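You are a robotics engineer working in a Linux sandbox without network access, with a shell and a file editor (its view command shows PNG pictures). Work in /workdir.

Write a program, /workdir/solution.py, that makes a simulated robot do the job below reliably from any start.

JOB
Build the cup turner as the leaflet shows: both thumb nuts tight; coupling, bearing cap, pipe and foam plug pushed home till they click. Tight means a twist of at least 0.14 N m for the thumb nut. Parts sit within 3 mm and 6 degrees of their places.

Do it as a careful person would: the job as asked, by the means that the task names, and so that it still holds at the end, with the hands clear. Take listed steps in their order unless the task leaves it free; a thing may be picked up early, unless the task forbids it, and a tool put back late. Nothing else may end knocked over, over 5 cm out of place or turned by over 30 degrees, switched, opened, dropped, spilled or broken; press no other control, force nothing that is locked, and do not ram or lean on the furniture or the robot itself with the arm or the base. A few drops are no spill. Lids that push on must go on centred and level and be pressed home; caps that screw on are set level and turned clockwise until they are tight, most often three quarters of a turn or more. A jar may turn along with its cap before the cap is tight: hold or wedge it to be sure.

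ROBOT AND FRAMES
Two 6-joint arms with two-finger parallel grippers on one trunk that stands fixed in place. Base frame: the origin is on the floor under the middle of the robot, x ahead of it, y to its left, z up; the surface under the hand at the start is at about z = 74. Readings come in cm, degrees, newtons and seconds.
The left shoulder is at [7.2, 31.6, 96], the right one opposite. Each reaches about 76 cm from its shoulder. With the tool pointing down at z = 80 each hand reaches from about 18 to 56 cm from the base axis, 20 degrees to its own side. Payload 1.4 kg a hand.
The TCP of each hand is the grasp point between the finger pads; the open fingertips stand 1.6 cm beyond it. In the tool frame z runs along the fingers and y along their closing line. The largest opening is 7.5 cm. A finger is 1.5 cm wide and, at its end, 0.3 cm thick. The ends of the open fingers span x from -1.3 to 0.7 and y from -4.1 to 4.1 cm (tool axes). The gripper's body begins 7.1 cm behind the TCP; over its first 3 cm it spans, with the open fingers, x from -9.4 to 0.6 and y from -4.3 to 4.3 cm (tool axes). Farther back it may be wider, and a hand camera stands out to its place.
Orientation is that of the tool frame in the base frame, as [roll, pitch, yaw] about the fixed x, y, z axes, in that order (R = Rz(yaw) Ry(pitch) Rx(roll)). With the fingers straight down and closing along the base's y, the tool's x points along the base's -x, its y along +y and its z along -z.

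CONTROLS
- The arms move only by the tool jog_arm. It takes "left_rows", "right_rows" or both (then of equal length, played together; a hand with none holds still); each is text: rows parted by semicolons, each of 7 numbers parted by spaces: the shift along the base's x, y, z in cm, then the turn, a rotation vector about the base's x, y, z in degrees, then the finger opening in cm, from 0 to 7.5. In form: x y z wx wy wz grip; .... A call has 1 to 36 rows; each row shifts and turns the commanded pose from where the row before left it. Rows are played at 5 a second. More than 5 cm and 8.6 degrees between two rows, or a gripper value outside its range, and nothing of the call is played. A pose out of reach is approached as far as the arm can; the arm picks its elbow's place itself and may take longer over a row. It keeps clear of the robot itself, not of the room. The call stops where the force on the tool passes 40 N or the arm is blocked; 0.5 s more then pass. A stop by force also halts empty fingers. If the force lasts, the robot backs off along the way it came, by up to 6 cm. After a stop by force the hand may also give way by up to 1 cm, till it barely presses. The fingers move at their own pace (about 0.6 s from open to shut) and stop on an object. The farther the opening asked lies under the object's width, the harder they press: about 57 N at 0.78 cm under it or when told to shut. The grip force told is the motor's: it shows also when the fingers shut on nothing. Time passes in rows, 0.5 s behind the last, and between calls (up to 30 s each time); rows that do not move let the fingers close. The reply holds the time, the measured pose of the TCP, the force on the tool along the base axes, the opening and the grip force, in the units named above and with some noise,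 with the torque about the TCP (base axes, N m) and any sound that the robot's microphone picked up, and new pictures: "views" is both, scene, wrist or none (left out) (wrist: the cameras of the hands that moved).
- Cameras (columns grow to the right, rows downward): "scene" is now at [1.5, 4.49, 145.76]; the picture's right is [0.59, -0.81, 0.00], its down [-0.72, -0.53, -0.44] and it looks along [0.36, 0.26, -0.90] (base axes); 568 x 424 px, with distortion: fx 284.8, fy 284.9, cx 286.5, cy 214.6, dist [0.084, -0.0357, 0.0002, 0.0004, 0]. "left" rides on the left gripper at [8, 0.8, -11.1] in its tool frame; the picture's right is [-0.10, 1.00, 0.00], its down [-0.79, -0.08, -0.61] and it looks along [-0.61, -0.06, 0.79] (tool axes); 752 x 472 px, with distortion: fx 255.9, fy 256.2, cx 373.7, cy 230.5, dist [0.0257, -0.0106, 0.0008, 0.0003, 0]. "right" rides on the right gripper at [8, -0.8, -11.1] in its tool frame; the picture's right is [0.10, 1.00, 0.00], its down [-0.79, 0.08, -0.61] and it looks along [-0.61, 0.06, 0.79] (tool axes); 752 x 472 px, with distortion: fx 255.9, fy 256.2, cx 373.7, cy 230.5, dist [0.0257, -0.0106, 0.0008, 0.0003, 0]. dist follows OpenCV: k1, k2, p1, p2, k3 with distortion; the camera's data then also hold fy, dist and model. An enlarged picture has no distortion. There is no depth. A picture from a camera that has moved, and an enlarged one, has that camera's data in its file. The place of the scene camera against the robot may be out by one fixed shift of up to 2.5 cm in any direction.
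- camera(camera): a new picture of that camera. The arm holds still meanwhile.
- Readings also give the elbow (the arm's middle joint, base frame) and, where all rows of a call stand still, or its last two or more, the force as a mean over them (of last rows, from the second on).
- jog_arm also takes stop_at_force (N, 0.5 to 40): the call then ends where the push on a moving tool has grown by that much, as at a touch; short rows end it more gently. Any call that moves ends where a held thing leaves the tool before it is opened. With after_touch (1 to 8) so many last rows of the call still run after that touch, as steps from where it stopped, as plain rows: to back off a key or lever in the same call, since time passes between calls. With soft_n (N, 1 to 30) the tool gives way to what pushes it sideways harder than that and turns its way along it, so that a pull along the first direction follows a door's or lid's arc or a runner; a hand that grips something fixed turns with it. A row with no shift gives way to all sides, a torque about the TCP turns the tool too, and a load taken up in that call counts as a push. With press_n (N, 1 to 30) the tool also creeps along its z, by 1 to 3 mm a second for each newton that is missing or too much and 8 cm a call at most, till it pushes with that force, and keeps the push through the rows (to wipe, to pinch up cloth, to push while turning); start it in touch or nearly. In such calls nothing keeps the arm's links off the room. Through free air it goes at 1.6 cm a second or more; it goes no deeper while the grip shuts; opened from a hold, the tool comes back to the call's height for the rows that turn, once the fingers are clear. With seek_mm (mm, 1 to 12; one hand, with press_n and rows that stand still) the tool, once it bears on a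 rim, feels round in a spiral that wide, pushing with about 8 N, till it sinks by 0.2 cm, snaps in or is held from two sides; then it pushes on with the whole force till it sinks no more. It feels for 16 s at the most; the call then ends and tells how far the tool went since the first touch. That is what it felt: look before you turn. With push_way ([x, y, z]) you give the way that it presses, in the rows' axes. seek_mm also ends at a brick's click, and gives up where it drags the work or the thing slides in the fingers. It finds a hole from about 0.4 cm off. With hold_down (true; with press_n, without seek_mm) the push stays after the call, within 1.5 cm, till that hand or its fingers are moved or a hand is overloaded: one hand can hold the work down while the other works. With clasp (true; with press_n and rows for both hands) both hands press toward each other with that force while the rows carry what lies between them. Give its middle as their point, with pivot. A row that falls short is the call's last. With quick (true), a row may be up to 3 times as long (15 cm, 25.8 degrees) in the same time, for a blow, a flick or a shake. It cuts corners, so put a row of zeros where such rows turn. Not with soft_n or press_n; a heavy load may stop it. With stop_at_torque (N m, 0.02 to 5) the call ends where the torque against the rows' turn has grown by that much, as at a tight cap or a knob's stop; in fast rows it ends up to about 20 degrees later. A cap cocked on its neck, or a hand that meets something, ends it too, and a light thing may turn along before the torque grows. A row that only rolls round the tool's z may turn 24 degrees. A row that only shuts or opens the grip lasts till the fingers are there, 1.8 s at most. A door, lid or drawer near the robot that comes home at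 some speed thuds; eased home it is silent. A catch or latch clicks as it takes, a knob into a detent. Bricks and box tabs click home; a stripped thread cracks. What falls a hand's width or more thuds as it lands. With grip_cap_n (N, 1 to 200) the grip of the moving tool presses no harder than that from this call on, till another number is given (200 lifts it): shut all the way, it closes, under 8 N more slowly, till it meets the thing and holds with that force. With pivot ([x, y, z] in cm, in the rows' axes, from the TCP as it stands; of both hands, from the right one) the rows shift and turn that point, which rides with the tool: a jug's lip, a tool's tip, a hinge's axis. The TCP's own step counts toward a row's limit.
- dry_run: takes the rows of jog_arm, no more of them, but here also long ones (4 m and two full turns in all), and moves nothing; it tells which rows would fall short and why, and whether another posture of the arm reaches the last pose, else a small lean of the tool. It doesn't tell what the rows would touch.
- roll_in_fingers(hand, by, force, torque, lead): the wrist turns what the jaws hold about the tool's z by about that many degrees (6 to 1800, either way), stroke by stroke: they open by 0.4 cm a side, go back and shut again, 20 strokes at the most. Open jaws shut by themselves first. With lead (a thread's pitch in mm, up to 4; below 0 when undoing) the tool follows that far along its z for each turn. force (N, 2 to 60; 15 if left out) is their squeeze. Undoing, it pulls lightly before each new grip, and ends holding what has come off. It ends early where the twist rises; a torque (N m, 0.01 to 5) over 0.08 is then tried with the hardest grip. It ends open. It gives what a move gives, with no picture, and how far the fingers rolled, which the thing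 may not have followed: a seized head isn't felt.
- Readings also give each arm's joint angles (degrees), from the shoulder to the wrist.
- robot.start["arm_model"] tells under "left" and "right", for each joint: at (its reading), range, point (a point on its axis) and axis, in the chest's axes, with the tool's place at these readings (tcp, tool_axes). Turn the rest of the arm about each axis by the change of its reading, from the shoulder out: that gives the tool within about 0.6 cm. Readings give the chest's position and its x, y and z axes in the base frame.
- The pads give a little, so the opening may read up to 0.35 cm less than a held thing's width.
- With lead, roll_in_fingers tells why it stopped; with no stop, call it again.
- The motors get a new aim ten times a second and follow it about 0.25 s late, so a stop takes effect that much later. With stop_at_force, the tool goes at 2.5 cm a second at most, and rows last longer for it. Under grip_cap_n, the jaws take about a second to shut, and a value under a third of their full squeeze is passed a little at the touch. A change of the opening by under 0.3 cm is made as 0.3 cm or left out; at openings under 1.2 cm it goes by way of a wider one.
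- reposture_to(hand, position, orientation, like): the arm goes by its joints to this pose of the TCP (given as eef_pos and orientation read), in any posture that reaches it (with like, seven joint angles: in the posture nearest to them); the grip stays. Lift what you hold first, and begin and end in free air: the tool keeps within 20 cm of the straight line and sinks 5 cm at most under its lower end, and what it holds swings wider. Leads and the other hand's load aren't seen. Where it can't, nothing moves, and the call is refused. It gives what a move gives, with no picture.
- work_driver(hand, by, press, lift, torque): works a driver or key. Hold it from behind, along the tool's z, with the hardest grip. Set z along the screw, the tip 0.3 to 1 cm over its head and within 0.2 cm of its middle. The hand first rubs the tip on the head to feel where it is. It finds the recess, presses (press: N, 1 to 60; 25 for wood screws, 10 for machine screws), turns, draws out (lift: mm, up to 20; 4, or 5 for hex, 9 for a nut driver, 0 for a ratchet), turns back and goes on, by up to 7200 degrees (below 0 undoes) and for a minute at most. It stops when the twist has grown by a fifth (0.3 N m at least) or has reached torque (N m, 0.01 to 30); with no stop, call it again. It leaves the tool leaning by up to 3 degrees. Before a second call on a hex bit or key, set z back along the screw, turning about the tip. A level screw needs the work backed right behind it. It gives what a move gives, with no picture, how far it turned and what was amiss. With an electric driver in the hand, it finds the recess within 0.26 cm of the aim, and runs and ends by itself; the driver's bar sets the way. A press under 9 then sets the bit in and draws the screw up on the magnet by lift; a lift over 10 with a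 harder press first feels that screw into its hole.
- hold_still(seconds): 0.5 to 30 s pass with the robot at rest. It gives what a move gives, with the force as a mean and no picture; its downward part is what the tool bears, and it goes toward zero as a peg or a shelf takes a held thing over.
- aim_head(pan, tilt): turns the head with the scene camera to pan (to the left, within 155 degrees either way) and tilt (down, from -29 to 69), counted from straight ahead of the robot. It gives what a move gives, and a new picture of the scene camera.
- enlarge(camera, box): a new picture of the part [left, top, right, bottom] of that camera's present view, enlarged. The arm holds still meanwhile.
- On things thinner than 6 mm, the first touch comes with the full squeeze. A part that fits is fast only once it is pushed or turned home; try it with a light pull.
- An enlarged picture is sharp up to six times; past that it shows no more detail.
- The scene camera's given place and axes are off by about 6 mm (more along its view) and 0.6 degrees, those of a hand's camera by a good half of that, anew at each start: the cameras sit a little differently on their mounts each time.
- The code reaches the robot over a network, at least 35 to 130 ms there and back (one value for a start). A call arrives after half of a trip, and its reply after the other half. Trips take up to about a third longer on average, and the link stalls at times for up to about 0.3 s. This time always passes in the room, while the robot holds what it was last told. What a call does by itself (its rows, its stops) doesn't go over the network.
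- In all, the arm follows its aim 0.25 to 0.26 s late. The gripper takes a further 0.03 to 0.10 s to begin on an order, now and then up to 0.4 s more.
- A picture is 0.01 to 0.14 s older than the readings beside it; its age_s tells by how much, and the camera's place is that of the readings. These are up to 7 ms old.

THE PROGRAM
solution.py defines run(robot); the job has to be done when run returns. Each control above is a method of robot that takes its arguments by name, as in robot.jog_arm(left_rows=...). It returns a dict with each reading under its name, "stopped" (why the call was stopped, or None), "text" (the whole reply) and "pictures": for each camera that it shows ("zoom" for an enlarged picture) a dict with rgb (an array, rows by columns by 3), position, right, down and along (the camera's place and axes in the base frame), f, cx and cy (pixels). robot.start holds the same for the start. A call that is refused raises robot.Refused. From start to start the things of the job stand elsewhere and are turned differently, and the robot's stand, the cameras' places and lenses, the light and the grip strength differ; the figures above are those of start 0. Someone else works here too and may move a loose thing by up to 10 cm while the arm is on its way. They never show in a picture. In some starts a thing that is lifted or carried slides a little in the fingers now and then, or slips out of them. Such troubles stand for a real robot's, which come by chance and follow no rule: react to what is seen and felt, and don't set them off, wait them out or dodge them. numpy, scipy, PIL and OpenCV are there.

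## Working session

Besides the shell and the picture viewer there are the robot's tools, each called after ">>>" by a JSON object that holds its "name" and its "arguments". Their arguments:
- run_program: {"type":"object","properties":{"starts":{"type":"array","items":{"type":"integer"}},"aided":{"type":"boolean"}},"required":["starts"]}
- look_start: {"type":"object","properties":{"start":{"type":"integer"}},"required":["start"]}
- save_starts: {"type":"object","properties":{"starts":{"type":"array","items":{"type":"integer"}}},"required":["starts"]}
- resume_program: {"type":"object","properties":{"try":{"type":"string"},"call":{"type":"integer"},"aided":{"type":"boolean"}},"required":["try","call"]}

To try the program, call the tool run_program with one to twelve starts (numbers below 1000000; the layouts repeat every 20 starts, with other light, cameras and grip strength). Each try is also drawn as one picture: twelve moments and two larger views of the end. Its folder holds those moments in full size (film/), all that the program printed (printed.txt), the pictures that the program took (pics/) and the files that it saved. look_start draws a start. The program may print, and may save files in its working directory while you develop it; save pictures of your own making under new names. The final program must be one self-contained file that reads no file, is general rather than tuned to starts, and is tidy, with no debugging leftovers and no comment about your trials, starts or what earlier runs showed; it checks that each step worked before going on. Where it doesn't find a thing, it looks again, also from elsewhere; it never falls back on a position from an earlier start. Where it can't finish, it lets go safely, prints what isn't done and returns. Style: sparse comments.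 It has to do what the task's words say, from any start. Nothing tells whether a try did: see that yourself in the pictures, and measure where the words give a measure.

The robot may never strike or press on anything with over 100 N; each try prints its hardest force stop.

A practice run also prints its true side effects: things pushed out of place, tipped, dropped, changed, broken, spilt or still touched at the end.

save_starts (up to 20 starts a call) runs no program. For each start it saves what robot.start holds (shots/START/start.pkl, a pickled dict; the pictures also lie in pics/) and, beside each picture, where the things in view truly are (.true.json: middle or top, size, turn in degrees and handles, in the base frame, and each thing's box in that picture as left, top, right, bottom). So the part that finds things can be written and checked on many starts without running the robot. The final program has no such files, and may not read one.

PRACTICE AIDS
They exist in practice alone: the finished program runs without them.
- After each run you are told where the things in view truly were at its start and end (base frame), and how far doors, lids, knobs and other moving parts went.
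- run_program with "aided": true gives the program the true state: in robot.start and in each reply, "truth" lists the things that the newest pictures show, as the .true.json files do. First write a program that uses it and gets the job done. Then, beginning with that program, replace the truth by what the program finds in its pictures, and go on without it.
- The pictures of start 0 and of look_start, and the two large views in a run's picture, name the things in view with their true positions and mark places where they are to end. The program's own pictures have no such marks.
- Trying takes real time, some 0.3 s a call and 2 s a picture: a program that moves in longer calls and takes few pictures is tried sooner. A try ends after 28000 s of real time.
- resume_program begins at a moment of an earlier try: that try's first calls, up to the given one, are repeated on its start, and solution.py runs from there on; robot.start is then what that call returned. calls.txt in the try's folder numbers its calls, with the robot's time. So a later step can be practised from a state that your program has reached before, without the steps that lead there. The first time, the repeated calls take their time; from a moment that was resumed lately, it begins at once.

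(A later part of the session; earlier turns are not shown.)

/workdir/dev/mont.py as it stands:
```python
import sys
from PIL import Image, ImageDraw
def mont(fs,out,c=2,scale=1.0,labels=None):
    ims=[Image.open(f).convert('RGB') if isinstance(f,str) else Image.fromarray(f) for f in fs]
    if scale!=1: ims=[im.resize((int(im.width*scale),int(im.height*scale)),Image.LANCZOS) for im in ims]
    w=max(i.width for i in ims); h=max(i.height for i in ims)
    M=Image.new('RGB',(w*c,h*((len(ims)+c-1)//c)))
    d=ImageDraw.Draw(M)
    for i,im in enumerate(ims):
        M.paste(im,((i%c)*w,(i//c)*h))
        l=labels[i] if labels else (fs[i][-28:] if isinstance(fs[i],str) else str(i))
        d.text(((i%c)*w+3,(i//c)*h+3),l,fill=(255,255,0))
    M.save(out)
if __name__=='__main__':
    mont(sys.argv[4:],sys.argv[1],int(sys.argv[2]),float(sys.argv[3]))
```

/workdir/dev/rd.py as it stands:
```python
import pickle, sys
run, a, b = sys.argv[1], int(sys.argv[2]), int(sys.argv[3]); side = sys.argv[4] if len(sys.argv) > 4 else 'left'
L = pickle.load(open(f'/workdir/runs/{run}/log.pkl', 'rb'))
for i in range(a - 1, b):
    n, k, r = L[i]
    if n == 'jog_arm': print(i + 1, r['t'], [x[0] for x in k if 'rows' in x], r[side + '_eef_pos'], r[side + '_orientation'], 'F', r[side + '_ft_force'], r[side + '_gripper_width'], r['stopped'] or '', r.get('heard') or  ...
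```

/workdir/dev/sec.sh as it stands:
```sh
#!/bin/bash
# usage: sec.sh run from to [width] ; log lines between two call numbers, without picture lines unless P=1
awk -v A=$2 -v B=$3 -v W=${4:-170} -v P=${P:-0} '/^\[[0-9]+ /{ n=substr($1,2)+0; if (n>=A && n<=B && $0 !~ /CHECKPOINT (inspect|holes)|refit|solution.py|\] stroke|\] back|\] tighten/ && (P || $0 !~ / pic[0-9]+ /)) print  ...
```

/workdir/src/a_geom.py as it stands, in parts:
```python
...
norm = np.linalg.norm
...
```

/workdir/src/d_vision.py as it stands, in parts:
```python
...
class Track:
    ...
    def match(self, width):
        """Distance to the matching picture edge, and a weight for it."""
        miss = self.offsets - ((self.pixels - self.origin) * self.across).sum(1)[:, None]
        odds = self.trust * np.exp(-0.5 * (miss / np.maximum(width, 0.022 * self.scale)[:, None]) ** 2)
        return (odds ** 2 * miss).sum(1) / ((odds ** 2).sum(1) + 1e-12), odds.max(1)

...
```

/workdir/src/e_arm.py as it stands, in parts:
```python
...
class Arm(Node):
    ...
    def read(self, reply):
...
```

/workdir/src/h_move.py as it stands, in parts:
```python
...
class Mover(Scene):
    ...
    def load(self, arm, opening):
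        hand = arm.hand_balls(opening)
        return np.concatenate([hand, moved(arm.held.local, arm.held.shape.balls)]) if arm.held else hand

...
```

View /tmp/m.png

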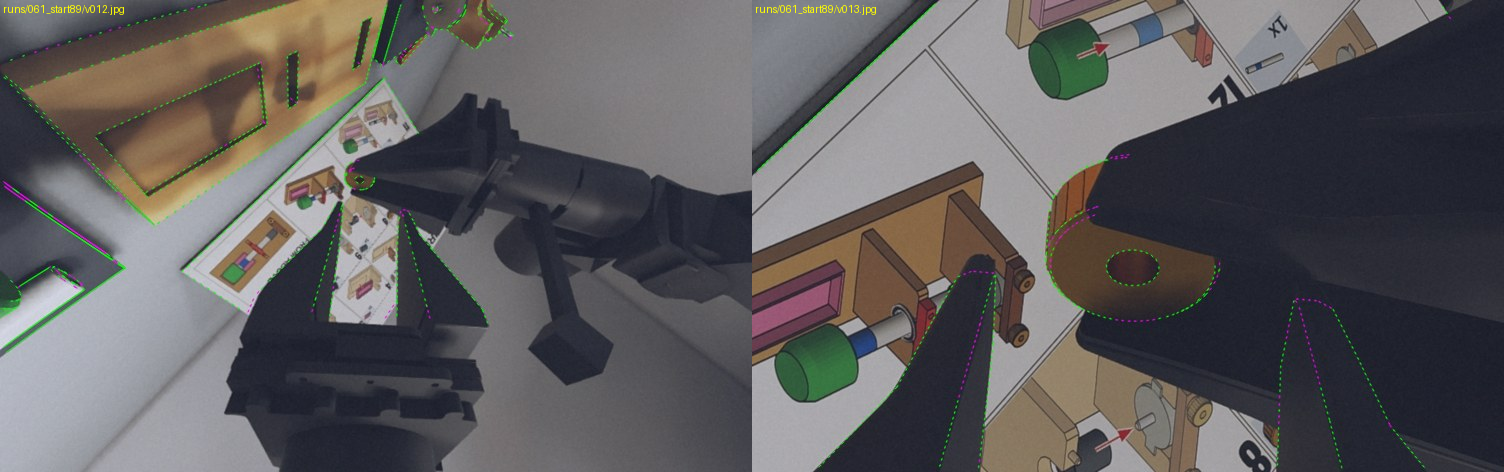

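```bash
cd /workdir && P=1 dev/sec.sh 061_start89 511 524 260; grep -n "" runs/061_start89/calls.txt | sed -n 512,524p | cut -c1-120
```

```text
[511 1219s] CHECKPOINT bush
[511 1219s] ways bush target (32 50) ((2.40 left False))
[513 1227s] pic96 left x1.0 1.0s base:0.43/33(0.08) leaflet:0.69/167(0.11) B2:0.66/111(0.08) pipe:0.44/80(0.10) foam:0.68/91(0.07) bush:0.32/58(0.11) tray:0.56/43(0.08) L:0.73/123
[515 1230s] again False (B2 bush)
[515 1230s] pic97 left x3.9 5.4s L:0.71/185 B2:0.80/142(0.13) pipe:0.49/136(0.16) bush:0.21/316(0.17)
[517 1239s] TROUBLE the left hand meets something
[519 1242s] ways bush target (32 50) ((2.44 left False))
[521 1244s] pic98 left x1.0 1.9s base:0.50/48(0.07) leaflet:0.59/164(0.08) B2:0.66/109(0.08) pipe:0.34/77(0.08) foam:0.42/88(0.08) bush:0.25/70(0.08) tray:0.52/57(0.07) L:0.75/123
[523 1248s] pic99 left x3.9 3.2s B2:0.47/159(0.29) pipe:0.52/146(0.34) L:0.70/200 bush:0.12/257(0.31)
[523 1248s] TROUBLE the bush is not where it was
512:512 1226.9 s jog_arm
513:513 1227.0 s camera
514:514 1230.1 s jog_arm
515:515 1230.2 s enlarge
516:516 1236.4 s jog_arm
517:517 1239.0 s jog_arm
518:518 1240.6 s hold_still
519:519 1242.3 s jog_arm
520:520 1244.5 s jog_arm
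521:521 1244.6 s camera
522:522 1248.4 s jog_arm
523:523 1248.4 s enlarge
524:524 1254.0 s hold_still
```

```bash
cd /workdir && python dev/mont.py /tmp/m.png 2 1 runs/061_start89/v096.jpg runs/061_start89/v097.jpg runs/061_start89/v098.jpg runs/061_start89/v099.jpg; cat src/f_scene.py | sed -n 100,225p
```

```text
    def deposit(self, thing, support, T, sigma, teller):
        """Lays a thing on a support, at a place that shares the errors of the node that tells it."""
        self.put(thing, teller, T, np.zeros(6))
        self.attach(thing, support, (1, 1, 0, 0, 0, 1), sigma)

    def arm_items(self, arm):
        frames = arm.frames(arm.true(arm.q))
        limbs = [Item(mesh, Node(local=frames[link[0]])) for mesh, link in zip(self.limbs, arm.links)]
        return arm.finger_items() + [Item(arm.body, arm)] + limbs

    def items(self):
        """All that may be seen or hide something."""
        robot = [self.plate] + self.arm_items(self.left) + self.arm_items(self.right)
        return [thing.item for thing in self.known()] + robot

    def aim_head(self, point):
        way = point - self.head.T[:3, 3]
        tilt = np.clip(angle(way, Z) - 90, -29, 69)
        data = self.call('aim_head', pan=round(heading(point), 1), tilt=round(tilt, 1))['pictures']['scene']
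        self.head.parent.local = camera_pose(data)
        self.belief.loosen(self.head, spread(0.02, 0.04))
        return Picture(data, self.head)

    def picture(self, camera, points=None, margin=1.0):
        """A new picture, enlarged so that it just shows the points."""
        lens = self.lenses[camera]
        if points is not None:
            pixels = np.clip(lens.project(points), 0, lens.size)
            border = margin * lens.f[0] / norm(np.mean(points, 0) - lens.node.T[:3, 3])
            half = max(((np.ptp(pixels, axis=0) / 2 + border) / lens.size).max(), 1 / 12) * lens.size
            if half[0] < 0.42 * lens.size[0]:
                middle = np.clip((pixels.min(0) + pixels.max(0)) / 2, half, lens.size - half)
                box_ = [int(round(v)) for v in (*(middle - half), *(middle + half))]
                return Picture(self.call('enlarge', camera=camera, box=box_)['pictures']['zoom'], lens.node)
        return Picture(self.call('camera', camera=camera)['pictures'][camera], lens.node)

    def close_look(self, camera, point, radius):
        return self.register(self.picture(camera, point + radius * CUBE, 0))

    def in_view(self, camera, point, radius, share=0.6):
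        """Whether the camera has a fair sight of what lies around the point."""
        lens = self.lenses[camera]
        local = apply(inv(lens.node.T), point + 0.6 * radius * CUBE * (1, 1, 0.5))
        if local[:, 2].min() < 3 or not lens.inside(lens.pixels(local)).all():
            return False
        return hidden(lens.node.T, self.items(), local - radius * unit(local)).mean() < share

    def register(self, pic):
        """Corrects the belief by a picture; what is not where it should be is sought again farther off."""
        before = self.belief.state()
        best = self.match(pic)
        for lost in (False, True):
            seen = {n: found for n, found in best.items() if isinstance(n, Thing) and found[1] >= 25}
            poor = [n for n, (score, _) in seen.items() if score < 0.32]
            lying = {n: count for n, (_, count) in seen.items() if not isinstance(n.parent, Arm)}
            if not poor or lost and sum(lying.get(n, 0) for n in poor) <= 0.4 * sum(lying.values()):
                break
            after, loose = self.belief.state(), set()
            for node in poor + [pic.node.parent]:
                while isinstance(node, (Thing, Arm)):
                    loose.add(node)
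                    node = node.parent
            self.belief.restore(before)
            for node in loose:
                self.belief.loosen(node, node.play(lost))
            found = self.match(pic)
            gains = {n: found.get(n, (0,))[0] - score for n, (score, _) in seen.items()}
            if max(gains[n] for n in poor) > 0.12 and sum(gains.values()) > 0.1 + 0.3 * lost:
                say('      again', lost, [nm(n) for n in poor])
                best = found
            else:
                self.belief.restore(after)
        return best

    def refit(self, thing, pic, play=0.25):
        """Corrects the belief by a picture, with ever more play for one thing; tells its agreement and its points."""
        before, best, was = self.belief.state(), None, thing.local
        for share in (play, 1.3, 4):
            self.belief.restore(before)
            self.belief.loosen(thing, share * thing.play())
            score, count = (self.match if best else self.register)(pic).get(thing, (0, 0))
            slide = norm((thing.local @ inv(was))[:3, 3]) * isinstance(thing.parent, Arm)
            if not best or score > best[0] + 0.1 + 0.05 * slide ** 2 and count > 0.6 * best[1]:
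                best = score, count, self.belief.state()
            say('      refit', share, score, count, slide)
            if best[0] > 0.5 or best[1] == 0:
                break
        self.belief.restore(best[2])
        return best[:2]

    def expect(self, thing, pic, play=0.25, least=0.3):
        """Forgets a thing that should show in the picture and does not."""
        score, count = self.refit(thing, pic, play)
        if count > 12 + 2 * thing.shape.mesh.radius and score < least and not isinstance(thing.parent, Arm):
            thing.known = thing.fitted = False
            raise Trouble(f'the {thing.name} is not where it was')

    def match(self, pic):
        """Fits what is known to a picture, the surest first; tells how well each node's edges agree."""
        belief, others, scores = self.belief, self.items(), {}
        todo = [i for i in others if isinstance(i.node, Thing)]
        if pic.node is not self.head and pic.node.parent.opening > 0.8:
            todo += [i for i in others if i.node is pic.node.parent and i.mesh is not i.node.body]
        while todo:
            tracks = [t for t in (Track(pic, item, others) for item in todo) if t.count >= 10]
            if not tracks:
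                break
            blurs = np.array([belief.blur(t) for t in tracks])
            limit = 5 if blurs.min() < 5 else 1.7 * blurs.min()
            batch, todo = ([t for t, b in zip(tracks, blurs) if (b <= limit) == near] for near in (True, False))
            items, todo, before = [t.item for t in batch], [t.item for t in todo], belief.state()
            reach = np.clip(2.5 * blurs[blurs <= limit].max(), 3, 12)
            trials = []
            for step in [None] if limit == 5 else belief.leads(pic, batch, int(min(12 + 3 * limit, 120))):
                fitted = belief.fit(pic, items, others, reach, step)
                trials.append((agreement(fitted)[0], step, fitted, {i.node: agreement(fitted, i.node) for i in items},
                               belief.state()))
                belief.restore(before)
            overall, step, fitted, found, after = max(trials, key=lambda trial: trial[0])
            good = [i for i in items if found[i.node][0] > (0.5 if overall < 0.4 else 0.3 if step is None else 0.38)]
            if len(good) == len(items):
                belief.restore(after)
            elif good:
                belief.fit(pic, good, others, reach, step)
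            scores.update(found)
        return scores
```

View /tmp/m.png

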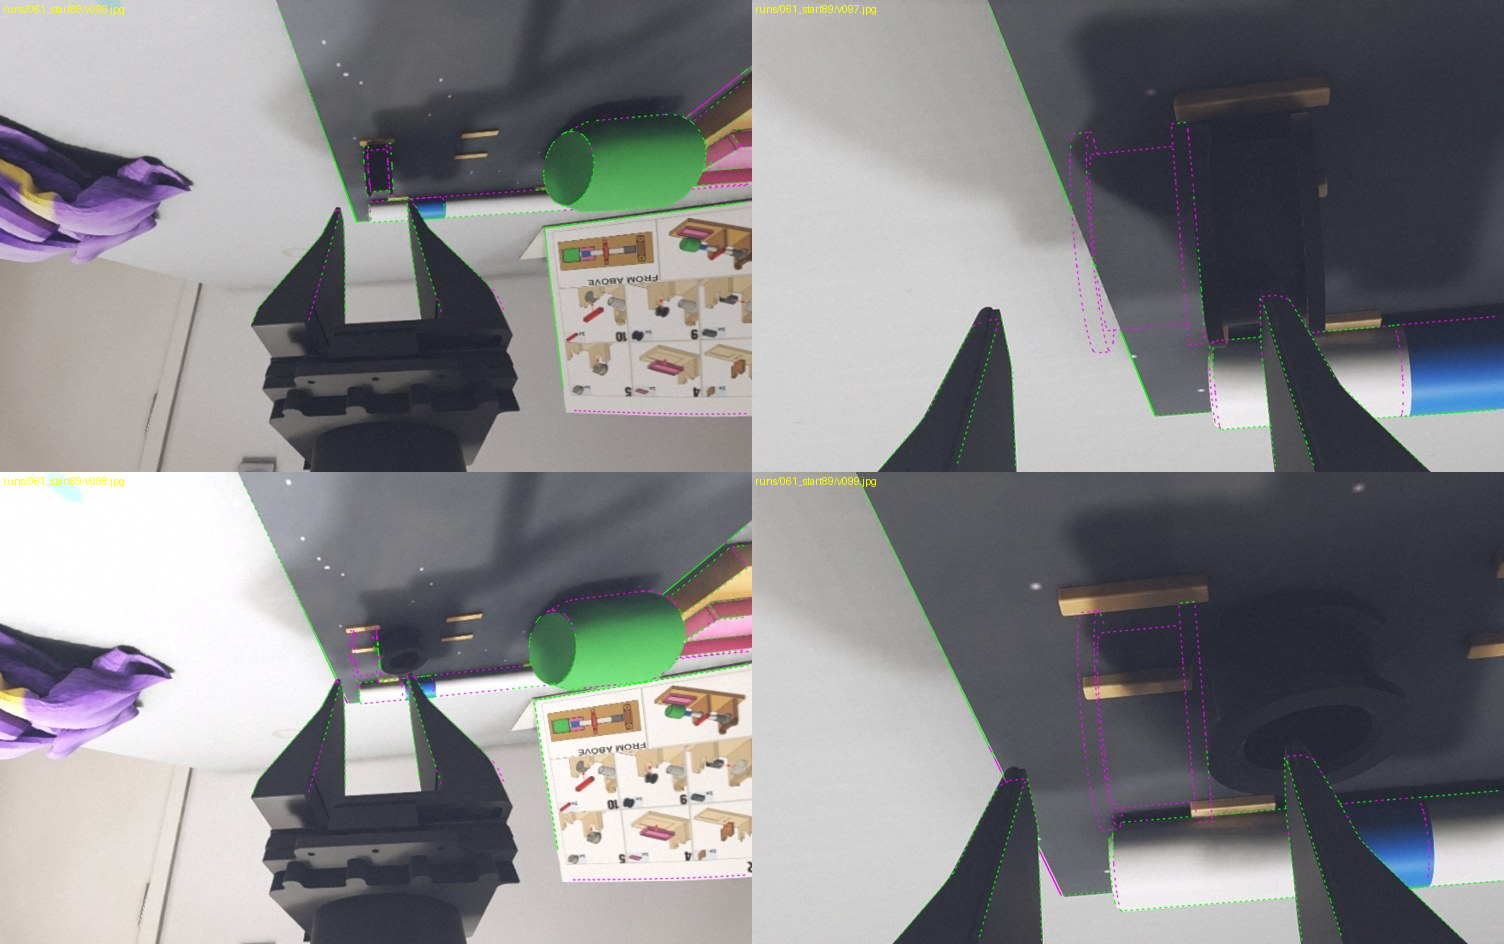

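```bash
cd /workdir && awk '/^\[51[3-5] /' runs/061_start89/log.txt | cut -c1-220; sed -n 1,140p src/d_vision.py
```

```text
[513 1227s]   pic96 left x1.0 1.0s base:0.43/33(0.08) leaflet:0.69/167(0.11) B2:0.66/111(0.08) pipe:0.44/80(0.10) foam:0.68/91(0.07) bush:0.32/58(0.11) tray:0.56/43(0.08) L:0.73/123
[513 1227s]       refit 0.25 0.32 58 0.00
[513 1227s]       refit 1.30 0.33 58 0.00
[513 1227s]       refit 4 0.44 74 0.00
[515 1230s]       again False (B2 bush)
[515 1230s]   pic97 left x3.9 5.4s L:0.71/185 B2:0.80/142(0.13) pipe:0.49/136(0.16) bush:0.21/316(0.17)
[515 1230s]       refit 0.10 0.21 316 0.00
[515 1230s]       refit 1.30 0.21 327 0.00
[515 1230s]       refit 4 0.45 250 0.00


# ---------------------------------------------------------------- pictures

class Node:
    """A pose, relative to a parent, that pictures may correct."""

    def __init__(self, parent=None, local=SAME):
        self.parent, self.local, self.slot = parent, local, None

    @property
    def T(self):
        return self.local if self.parent is None else self.parent.T @ self.local

    def estimate(self):
        return self.local

    def correct(self, estimate, step):
        self.local = nudged(estimate, step)

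    def twists(self):
        """The shift at the origin and the turn that each of the node's unknowns causes."""
        R = np.eye(3) if self.parent is None else self.parent.T[:3, :3]
        return np.block([[R, skew(self.T[:3, 3]) @ R * RAD], [np.zeros((3, 3)), R]])


Item = namedtuple('Item', 'mesh node offset', defaults=[SAME])


def camera_pose(data):
    return pose(data['position'], Rotation.from_matrix(np.c_[data['right'], data['down'], data['along']]).as_matrix())


class Picture:
    def __init__(self, data, node):
        self.node, self.rgb = node, np.ascontiguousarray(data['rgb'])
        self.size = np.array(self.rgb.shape[1::-1])
        self.f = np.array([data['f'], data.get('fy', data['f'])])
        self.centre = np.array([data['cx'], data['cy']]) - 0.5
        self.dist = np.asarray(data.get('dist', np.zeros(5)))
        self.tone = cv2.GaussianBlur(np.sqrt(self.rgb.astype(np.float32) + 12) * 20, (0, 0), 0.7)
        rough = cv2.Laplacian(self.tone, cv2.CV_32F)
        self.grain = max(0.35, 0.69 * float(np.median(norm(rough[::3, ::3], axis=2))))

    def light(self):
        return np.log(np.maximum(cv2.GaussianBlur(self.rgb.astype(np.float32), (0, 0), 0.8) - self.node.black, 0) + 25)

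    def balance(self):
        """Takes the camera's black level and colour cast from this wide picture."""
        self.node.black = 0.8 * np.percentile(self.rgb[::3, ::3], 1, axis=(0, 1)).astype(np.float32)
        light = self.light[::3, ::3].reshape(-1, 3)
        light = light[light.mean(1) > np.percentile(light.mean(1), 60)]
        self.node.cast = np.median(light - light.mean(1, keepdims=True), 0)

    def pixels(self, local):
        """Pixels of points given in the camera's frame."""
        u = local[..., :2] / np.maximum(local[..., 2:], 0.1)
        if self.dist.any():
            k1, k2, p1, p2 = self.dist[:4]
            x, y = u[..., :1], u[..., 1:]
            r2 = np.minimum(x * x + y * y, 3)
            u = u * (1 + k1 * r2 + k2 * r2 * r2) + np.concatenate(
                [2 * p1 * x * y + p2 * (r2 + 2 * x * x), p1 * (r2 + 2 * y * y) + 2 * p2 * x * y], -1)
        return u * self.f + self.centre

    def project(self, points):
        return self.pixels(apply(inv(self.node.T), points))

    def on_level(self, pixel, z):
        u = (np.asarray(pixel) - self.centre) / self.f
        for _ in range(4):
            u = u + (pixel - self.pixels(np.r_[u, 1])) / self.f
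        ray, eye = self.node.T[:3, :3] @ np.r_[u, 1], self.node.T[:3, 3]
        return eye + ray * (z - eye[2]) / ray[2]

    def inside(self, pixels, border=0):
        return ((pixels >= border) & (pixels <= self.size - 1 - border)).all(-1)

    def edge_maps(self, shrink):
        """The picture's edges, sorted into eight directions and a little widened."""
        tone = cv2.resize(self.tone, None, fx=1 / shrink, fy=1 / shrink, interpolation=cv2.INTER_AREA)
        gx, gy = (cv2.Sobel(tone, cv2.CV_32F, *d) / 8 for d in ((1, 0), (0, 1)))
        xx, xy, yy = (gx * gx).sum(2), (gx * gy).sum(2), (gy * gy).sum(2)
        size, way = np.sqrt(xx + yy), 0.5 * np.arctan2(2 * xy, xx - yy)
        trust = edge_trust(np.maximum(size - cv2.GaussianBlur(size, (0, 0), 1.6), 0) / self.grain)
        maps = []
        for k in range(8):
            m = cv2.dilate((trust * np.cos(way - k * np.pi / 8) ** 12).astype(np.float32), np.ones((3, 3), np.uint8))
            m = cv2.GaussianBlur(m, (0, 0), 0.9)
            maps.append(m - 0.7 * cv2.blur(m, (21, 21)))
        return maps


def edge_trust(strength):
    return strength ** 2 / (strength ** 2 + 1) * (0.6 + 0.4 * strength / (strength + 6))


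def shift_scores(maps, pixels, layers, reach):
    """Mean value of the maps under the pixels, for every shift of up to reach."""
    h, w = maps[0].shape
    total = np.zeros((2 * reach + 1,) * 2, np.float32)
    for (x, y), k in zip(np.round(pixels).astype(int).tolist(), layers):
        x0, x1, y0, y1 = max(x - reach, 0), min(x + reach + 1, w), max(y - reach, 0), min(y + reach + 1, h)
        if x0 < x1 and y0 < y1:
            total[y0 - y + reach:y1 - y + reach, x0 - x + reach:x1 - x + reach] += maps[k][y0:y1, x0:x1]
    return total / max(len(pixels), 1)


def peak(scores):
    row, column = np.unravel_index(scores.argmax(), scores.shape)
    return scores[row, column], np.array([column, row]) - len(scores) // 2


def hidden(eye, items, points):
    """Which points, given in the frame of the camera at eye, lie behind the items."""
    rays, back, behind = unit(points).astype(np.float32), inv(eye), np.zeros(len(points), bool)
    for item in items:
        T = back @ item.node.T @ item.offset
        near = np.flatnonzero(~behind & (norm(np.cross(rays, apply(T, item.mesh.middle)), axis=1) < item.mesh.radius))
        if not len(near):
            continue
        a, b, c = apply(T, item.mesh.tris).transpose(1, 0, 2)
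        normal = np.cross(b - a, c - a)
        height = (normal * a).sum(1)
        a, b, c, normal, height = (v[height < 0] for v in (a, b, c, normal, height))
        hit = True
        for side in (np.cross(a, b), np.cross(b, c), np.cross(c, a)):
            hit = hit & (rays[near] @ unit(side).T.astype(np.float32) < -2e-6)
        i, j = np.nonzero(hit)
        reach = height[j] / np.minimum((rays[near[i]] * normal[j]).sum(1), -1e-12)
        behind[near[i[reach < norm(points[near[i]], axis=1) - 0.08]]] = True
    return behind


class Track:
    """The points on one item's visible edges in one picture, and the picture's edges near them."""

    def __init__(self, pic, item, others, spacing=6.0, clip=True):
        self.pic, self.item = pic, item
```

```bash
cd /workdir && cat > /tmp/cnt.py <<'E'
import re, glob
tot=0
for f in sorted(glob.glob('runs/05[3-9]_start*/log.txt')+glob.glob('runs/061_start*/log.txt')):
    L=open(f).read().split('\n')
    cur=[];last=''
    def flush(nxt):
        global tot
        if len(cur)>1:
            best=cur[0]
            for c in cur[1:]:
                if c[3]==0 and c[1]>best[1]+0.1 and c[2]>0.6*best[2]:
                    tr=[l for l in nxt if 'TROUBLE' in l]
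                    if c[1]<best[1]+0.21:
                        print(f[5:-8],c[4],[x[:3] for x in cur], 'TROUBLE' if tr else '', tr[0][-45:] if tr else '')
                    tot+=1
                    best=c
    for i,l in enumerate(L):
        m=re.match(r'\[(\d+) \d+s\]\s+refit (\S+) (\S+) (\S+) (\S+)',l)
        if m:
            cur.append((float(m[2]),float(m[3]),float(m[4]),float(m[5]),m[1]))
        elif cur:
            n=int(cur[0][4])
            flush([x for x in L[i:i+30] if x.startswith('[') and int(x[1:].split()[0])<n+12]); cur=[]
print(tot)
E
python /tmp/cnt.py
```

```text
054_start27 393 [(0.25, 0.41, 54.0), (1.3, 0.58, 76.0)]  
054_start32 465 [(0.25, 0.39, 58.0), (1.3, 0.53, 86.0)]  
055_start34 134 [(0.1, 0.47, 489.0), (1.3, 0.61, 501.0)]  
055_start47 119 [(0.25, 0.48, 224.0), (1.3, 0.56, 236.0), (4.0, 0.63, 239.0)]  
055_start47 345 [(0.1, 0.43, 297.0), (1.3, 0.52, 294.0), (4.0, 0.54, 300.0)]  
055_start52 99 [(0.1, 0.49, 490.0), (1.3, 0.66, 477.0)]  
057_start40 160 [(0.25, 0.33, 161.0), (1.3, 0.36, 159.0), (4.0, 0.48, 139.0)] TROUBLE [162 434s] TROUBLE a pose is out of reach
057_start40 202 [(0.1, 0.46, 293.0), (1.3, 0.66, 286.0)]  
057_start51 438 [(0.25, 0.48, 40.0), (1.3, 0.48, 40.0), (4.0, 0.66, 63.0)] TROUBLE 38 1075s] TROUBLE the bush does not sit right
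057_start51 443 [(0.25, 0.48, 49.0), (1.3, 0.63, 65.0)]  
057_start53 285 [(0.1, 0.42, 490.0), (1.3, 0.61, 499.0)]  
057_start57 460 [(0.25, 0.47, 50.0), (1.3, 0.45, 53.0), (4.0, 0.59, 60.0)]  
057_start59 427 [(0.25, 0.49, 46.0), (1.3, 0.48, 45.0), (4.0, 0.63, 68.0)]  
057_start66 176 [(0.25, 0.09, 38.0), (1.3, 0.21, 38.0), (4.0, 0.22, 43.0)] TROUBLE 3s] TROUBLE the first nut is not where it was
058_start67 550 [(0.25, 0.46, 52.0), (1.3, 0.59, 71.0)]  
058_start78 107 [(0.1, 0.49, 398.0), (1.3, 0.61, 402.0)]  
058_start79 409 [(0.25, 0.26, 49.0), (1.3, 0.42, 47.0), (4.0, 0.51, 47.0)]  
058_start79 423 [(0.25, 0.47, 18.0), (1.3, 0.6, 21.0)]  
058_start79 509 [(0.25, 0.11, 288.0), (1.3, 0.2, 288.0), (4.0, 0.22, 266.0)]  
058_start79 509 [(0.25, 0.12, 291.0), (1.3, 0.21, 254.0), (4.0, 0.24, 252.0)]  
061_start86 503 [(0.25, 0.48, 52.0), (1.3, 0.61, 76.0)]  
061_start88 293 [(0.25, 0.4, 46.0), (1.3, 0.56, 46.0)]  
061_start89 513 [(0.25, 0.32, 58.0), (1.3, 0.33, 58.0), (4.0, 0.44, 74.0)] TROUBLE  1239s] TROUBLE the left hand meets something
061_start95 156 [(0.1, 0.41, 487.0), (1.3, 0.52, 504.0)]  
39
```

```bash
cd /workdir && dev/sec.sh 061_start97 318 350 170; echo .....; dev/sec.sh 061_start64 100 150 170
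```

```text
[318 702s] inspect second nut [ 0.34 0.59 -0.73] ((59.24 1.11 table 179 0) (34.35 0.96 table 0 0) (13.51 0.83 table 88 3) (9.22 0.80 table 35 35))
[318 702s] ways second nut target (6 0) ((17.49 left True))
[327 722s] gripped second nut 2.20 2.05 [-0.03 0.06 0.09 0.19 0.09 -0.1 ]
[328 724s] lifted [-0.4 -1.8 -0.5] [-0.07 -0.03 1.05 -0.1 0.09 -0.01]
[329 725s] ways second nut target (1 0) ((14.03 left True))
[331 733s] hold [ 0.01 -0.01 0.04 -0.09 1.17 0. ] 0.00
[335 745s] again False (pipe coup)
[341 762s] gripped second nut 2.20 0.00 [-0.17 -1.49 1.36 -3.09 -2.89 -2.82]
[341 762s] TROUBLE the fingers missed the second nut
[343 766s] ways second nut target (1 0) ((15.22 left True))
[346 779s] hold [ 0.03 0. 0.05 0.11 1.07 -0.02] 0.00
.....
[104 211s] try 1 [-0.04 0.04 -0. ] 1.94
[105 214s] fed 1.88 [-1.1 1.1 12.9] [0.03 0.47 1.88]
[110 227s] try 2 [ 0.01 -0.08 0. ] 1.93
[111 230s] fed 1.85 [-2.2 0.6 15.3] [0.07 0.4 1.85]
[116 242s] try 3 [0.06 0.08 0. ] 1.91
[117 245s] fed 1.85 [-0.3 0.5 16. ] [0.12 0.33 1.85]
[122 258s] try 4 [-0.11 -0.02 -0. ] 1.90
[123 261s] fed 1.85 [-1.4 0.1 15.5] [-0.01 0.26 1.85]
[127 270s] try 5 [ 0.11 -0.07 0. ] 1.84
[128 273s] fed 1.83 [-2. -0.2 17.7] [0. 0.19 1.83]
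[130 274s] weigh scene [ 0.11 -0.03 0.55 0.26 -1.15 0.31] (0.62)
[130 274s] weigh scene [ 0.11 -0.02 0.5 0.26 -1.31 0.37] (0.63)
[130 274s] weigh scene [ 0.12 -0.02 0.57 0.21 -1.06 0.27] (0.62)
[130 274s] weigh scene [ 0.12 -0.02 0.6 0.2 -0.96 0.26] (0.62)
[130 274s] weigh scene [ 0.12 -0.02 0.64 0.18 -0.81 0.23] (0.62)
[130 274s] weigh scene [ 0.12 -0.02 0.7 0.15 -0.6 0.17] (0.61)
[130 274s] weigh scene [ 0.12 -0.02 0.8 0.09 -0.35 0.12] (0.58)
[130 274s] weigh scene [ -2.04 -0.02 -7.53 0.09 179.52 -0.44] (0.55)
[130 274s] hold [ 0.11 -0.02 0.5 0.26 -1.31 0.37] 0.00
[139 301s] TROUBLE the left hand meets something
[141 304s] ways pipe upright target (1 0) ((0.85 left False))
[145 314s] again False (base MU)
[145 314s] hold [-0.04 -0. 0.02 -0. -0.31 0.06] 0.00
[149 324s] try 0 [0. 0. 0.] 1.81
[150 327s] fed 0.95 [ 0.2 0. -0.6] [-0.03 0.02 0.95]
```

```bash
cd /workdir && cat src/k_nut.py
```

```text
# ---------------------------------------------------------------- thumb nuts

PITCH, TIGHT = 0.1, 0.26  # cm for a turn, and the twist to aim at in N m


class Screwer(Handler):
    def over_nut(self, nut, yaws):
        """Tool poses that hold a nut from above."""
        host = self.things['motor upright'].T
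        centre = host @ pose((*SEATS[nut.name].at[:2], nut.local[2, 3] + 1.38))
        return centre @ about(2, np.asarray(yaws) - heading(host[:3, 0])) @ turn(180 * Y)

    def swing(self, arm, nut):
        """The first and last yaw of the longest free stroke."""
        yaws, room, hand = np.arange(270, -271, -5), self.room(arm, (nut, self.other(arm))), arm.hand_balls(4.2)
        poses = self.over_nut(nut, yaws)
        free = [e > 7 and self.clearance(arm, room, q, hand[hand[:, 2] < -2]) > 0.5
                for e, q in zip(arm.ease(poses), arm.readings_for(poses))]
        runs = [[yaw for _, yaw in run] for good, run in itertools.groupby(zip(free, yaws), lambda p: p[0]) if good]
        run = max(runs, key=len, default=[0])
        return run[0], run[-1]

    def regrip(self, nut):
        """Sets the open hand that can turn it the farthest round a nut on its stud."""
        arm = max(self.arms, key=lambda a: -np.diff(self.swing(a, nut)))
        first, last = self.swing(arm, nut)
        if first - last < 55:
            raise Trouble(f'there is no room to turn the {nut.name}')
        self.park(self.other(arm))
        self.travel(arm, self.over_nut(nut, first) @ BACK_OFF, 4.2)
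        self.expect(nut, self.picture(arm.side))
        arm.exit = 4.5 * Z
        self.slide(arm, self.over_nut(nut, first) @ pose((0, 0, -1.2)))
        self.close_look(arm.side, nut.T[:3, 3], 3)
        self.settle(arm, self.over_nut(nut, first), 0.1)
        return arm

    def start_nut(self, arm, nut, opening):
        """Leaves a held nut on its stud; tells the arm if its hand can go on to turn it from where it is."""
        host, seat = self.things['motor upright'], SEATS[nut.name]
        askew = angle(arm.T[:3, 2], -Z) > 8 or norm(nut.local[:2, 3]) > 0.3
        if askew:
            self.release(arm, nut, opening, seat.proud)
        arm.held, arm.exit, nut.fitted = None, None if askew else 4.5 * Z, True
        self.put(nut, host, host.T @ pose(seat.at + seat.proud * Z), (0.03, 0.03, 0.08, 0.5, 0.5, 0))
        if not askew and -np.diff(self.swing(arm, nut)) > 120:
            return arm
        self.fingers(arm, opening)
        self.leave(arm)

    def screw(self, arm, nut):
        """Runs a nut that stands on its stud down, and tightens it."""
        arm, seat = arm or self.regrip(nut), SEATS[nut.name]
        first, last = self.swing(arm, nut)

        def yaw():
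            return (first + last) / 2 + wrap(heading(-arm.T[:3, 0]) - (first + last) / 2)

        def arc(to, step, press=0.0):
            poses = self.over_nut(nut, np.linspace(yaw(), to, int(abs(to - yaw()) / step) + 2)[1:])
            poses[:-1, 2, 3] += 0.3 * (not press)
            path = arm.readings_for(poses)
            return path + arm.give(path, nut.T[:3, 3], -press * Z)

        def tighten():
            self.fingers(arm, 0, grip_cap_n=200)
            aim, twists = yaw(), [0]
            while aim > last and (len(twists) < 12 or twists[-1] > 0.13):
                aim -= 5
                self.jog({arm: arm.aims(arc(aim, 20, 1.5))})
                twists.append(arm.moment[2])
                say('tighten', aim, yaw(), arm.moment)
                if np.mean(twists[-2:]) > TIGHT:
                    return True
            return False

        seated = False
        for stroke in range(32):
            self.fingers(arm, 0, grip_cap_n=18)
            if not 1.6 < arm.opening < 2.5:
                raise Trouble(f'the fingers missed the {nut.name}')
            if not seated:
                before = yaw()
                seated = self.jog({arm: arm.aims(arc(last, 15, 2.5))}, quick=True, stop_at_torque=0.11)
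                seated = seated or arm.moment[2] > 0.13
                nut.local[2, 3] = max(nut.local[2, 3] - PITCH * (before - yaw()) / 360, seat.at[2])
                say('stroke', stroke, seated, gap(self.over_nut(nut, yaw()), arm.T), arm.moment, arm.opening, nut.local[2, 3])
            if seated and yaw() > last + 45:
                if tighten():
                    break
                seated = False
            self.fingers(arm, 4.2)
            self.shake(arm, arc(first, 21), 4, quick=True)
            say('back', gap(self.over_nut(nut, yaw()), arm.T))
            if stroke % 5 == 2:
                self.belief.loosen(nut, 0.1 * np.eye(6)[2])
                self.close_look(arm.side, nut.T[:3, 3], 3)
        else:
            raise Trouble(f'the {nut.name} does not get tight')
        self.fingers(arm, 4.2, grip_cap_n=200)
        self.leave(arm)
        self.belief.loosen(nut, 0.1 * np.eye(6)[2])
        self.close_look(arm.side, nut.T[:3, 3], 3)
        say(nut.name, 'sits', gap(pose(seat.at), nut.local))
```

```bash
cd /workdir && P=1 dev/sec.sh 061_start97 329 341 150 | grep pic; python dev/rd.py 061_start97 332 341 left;  python dev/rd.py 061_start97 332 341 right
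```

```text
[331 733s] pic66 left x1.0 0.6s leaflet:0.91/302(0.63) B2:0.80/93(0.47) pipe:0.49/133(0.50) coup:0.45/71(0.45) bush:0.47/119(0.47) n2:0.48/48(0.04) 
[333 741s] pic67 right x1.0 2.2s R:0.64/121 base:0.43/6(3.59) leaflet:0.65/108(3.02) B2:0.79/117(2.86) pipe:0.54/20(2.76) foam:0.53/30(2.89) coup:0.
[335 745s] pic68 right x5.3 3.0s R:0.57/218 B2:0.77/64(0.10) pipe:0.66/87(0.17) bush:0.48/185(0.11) n2:0.59/113(0.11) coup:0.29/172(0.10)
332 741.4 ['r'] [39.85, -8.64, 88.05] [-117.1, 25.8, -163.5] F [0.4, 0.5, 0.5] 2.05  
334 744.6 ['r'] [40.15, -8.37, 87.92] [-117.4, 25.9, -162.7] F [1.1, 1.4, 1.0] 2.05  
336 748.7 ['r'] [40.9, -7.44, 87.27] [-119.3, 25.8, -161.1] F [1.7, 3.3, -0.7] 2.05  
337 751.3 ['r'] [41.43, -6.38, 86.31] [-121.6, 25.4, -159.8] F [2.1, 5.2, 0.1] 2.05  
338 754.0 ['r'] [41.55, -6.15, 86.12] [-122.0, 25.5, -159.4] F [2.0, 6.6, -0.6] 2.05  
339 756.7 ['r'] [41.5, -6.12, 86.03] [-122.3, 25.4, -159.4] F [1.5, 6.2, 0.0] 2.05  
340 759.4 ['r'] [41.5, -6.08, 85.98] [-122.4, 25.4, -159.4] F [2.1, 6.6, 1.6] 2.05  
341 762.2 ['r'] [41.33, -6.07, 85.85] [-122.5, 24.8, -159.5] F [1.8, 6.3, 0.5] 2.05  
332 741.4 ['r'] [38.61, -13.84, 89.85] [151.5, -40.6, 123.8] F [0.5, -0.6, 1.6] 3.5  
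334 744.6 ['r'] [40.36, -11.02, 88.56] [152.5, -44.0, 122.9] F [-3.5, -3.0, 0.5] 3.5  
336 748.7 ['r'] [41.25, -9.99, 87.81] [151.5, -44.1, 124.7] F [-5.7, -4.2, 3.2] 3.47  
337 751.3 ['r'] [41.95, -8.9, 86.84] [151.7, -45.4, 127.2] F [-3.8, -6.0, 1.2] 3.47  
338 754.0 ['r'] [42.08, -8.62, 86.64] [151.2, -45.3, 127.4] F [-1.8, -6.6, 1.4] 3.47  
339 756.7 ['r'] [42.06, -8.56, 86.54] [151.0, -45.0, 127.8] F [-1.8, -7.5, 1.0] 3.47  
340 759.4 ['r'] [42.06, -8.51, 86.49] [150.6, -44.6, 128.1] F [-3.0, -6.6, 0.1] 3.47  
341 762.2 ['r'] [42.23, -8.46, 86.6] [149.9, -44.0, 129.0] F [-1.5, -7.2, 0.5] 0.0  
```

```bash
cd /workdir && python dev/mont.py /tmp/m.png 2 1 runs/061_start97/v067.jpg runs/061_start97/v068.jpg; sed -n 1,199p src/e_arm.py | grep -n "def outline" -A14;  grep -n "def hand_balls" -A14 src/e_arm.py; grep -n "FINGER" src/*.py | head -20
```

```text
159:    def outline(self, opening):
160-        return Solids(self.hand_blocks(opening))
161-
162-    def link_blocks(self, q):
163-        frames = self.frames(q)
164-        return [rod(r - 0.7, -3, norm(np.subtract(b, a)) + 3, frames[k] @ pose(a, between(Z, np.subtract(b, a))))
165-                for k, a, b, r in self.links]
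166-
167-    def blocks(self):
168-        return carried(self.hand_blocks(self.opening), self.T) + self.link_blocks(self.true(self.q))
169-
170-    def line(self, T, pace=1.0, start=None):
171-        """Joint readings along a straight move to the pose T, in steps of about pace."""
172-        start = self.T if start is None else start
173-        step = gap(start, T)
141:    def hand_balls(self, opening):
142-        fingers = [rows + (0, k * opening / 2, 0, 0) for k, rows in self.finger_balls.items()]
143-        return np.concatenate(fingers + [self.body_balls])
144-
145-    def link_balls(self, q):
146-        frames = self.frames(q)
147-        return np.concatenate([balls(apply(frames[k], np.linspace(a, b, int(norm(np.subtract(a, b)) / 5) + 2)), r)
148-                               for k, a, b, r in self.links])
149-
150-    def hand_blocks(self, opening):
151-        hand, levels, half = list(self.body_blocks), (TIP, 1, 0.55, 0.1, -0.5, -1.1, -2.3, -3.9, -6.3), opening / 2
152-        zs, backs, _, outers = np.array(FINGER[::-1]).T
153-        for k, (upper, lower) in itertools.product((1, -1), zip(levels, levels[1:])):
154-            across = k * half, k * (half + np.interp(lower, zs, outers))
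155-            hand.append(block((np.interp(lower, zs, backs), 0.65), across, (lower, upper)))
src/e_arm.py:14:FINGER = [(1.28, -0.45, -0.03, 0.24), (0.98, -0.75, -0.02, 0.37), (0.08, -1.77, 0.03, 0.53), (-1.12, -2.81, 0.1, 0.72),
src/e_arm.py:21:    for z, back, inner, outer in FINGER[::-1]:
src/e_arm.py:152:        zs, backs, _, outers = np.array(FINGER[::-1]).T
```

View /tmp/m.png

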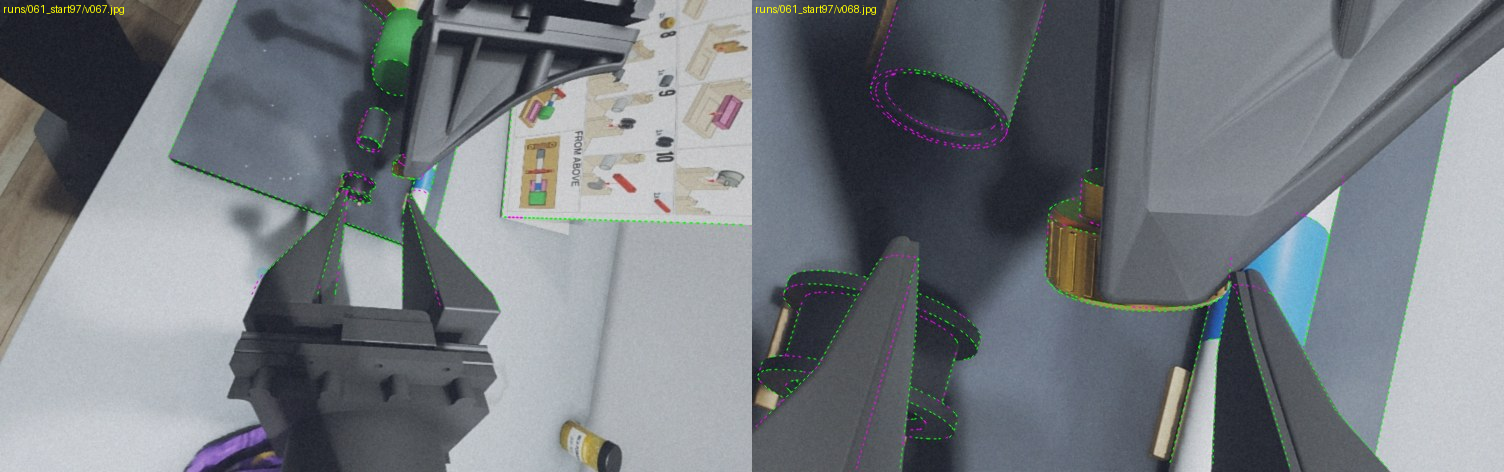

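```bash
cd /workdir && cat > /tmp/ho.py <<'E'
import re, glob, pickle, numpy as np
for d in sorted(glob.glob('runs/05[5-9]_start*')+glob.glob('runs/061_start*')):
    try: L=pickle.load(open(d+'/log.pkl','rb'))
    except Exception as e: continue
    for l in open(d+'/log.txt'):
        m=re.match(r'\[(\d+) \d+s\]\s+gripped (.*?) (\d\.\d+) (\d\.\d+)',l)
        if not m: continue
        n=int(m[1])
        if n>len(L): continue
        name,k,r=L[n-1]
        s='left' if 'left_rows' in k else 'right'; o='right' if s=='left' else 'left'
        if r[o+'_grasp_force']<3: continue
        j=n-1
        while L[j][0]!='camera': j-=1
        p0=np.array(L[j][2][o+'_eef_pos'])
        ds=[round(float(np.linalg.norm(np.array(L[i][2][o+'_eef_pos'])-p0)),1) for i in range(j+1,n) if L[i][0]=='jog_arm']
        print(d[5:],n,m[2],m[3],m[4],ds, 'MISS' if float(m[4])<float(m[3])-0.7-('foam' in m[2]) else '')
E
python /tmp/ho.py
```

```text
Traceback (most recent call last):
  File "/tmp/ho.py", line 15, in <module>
    p0=np.array(L[j][2][o+'_eef_pos'])
                ~~~~~~~^^^^^^^^^^^^^^
KeyError: 'left_eef_pos'
```

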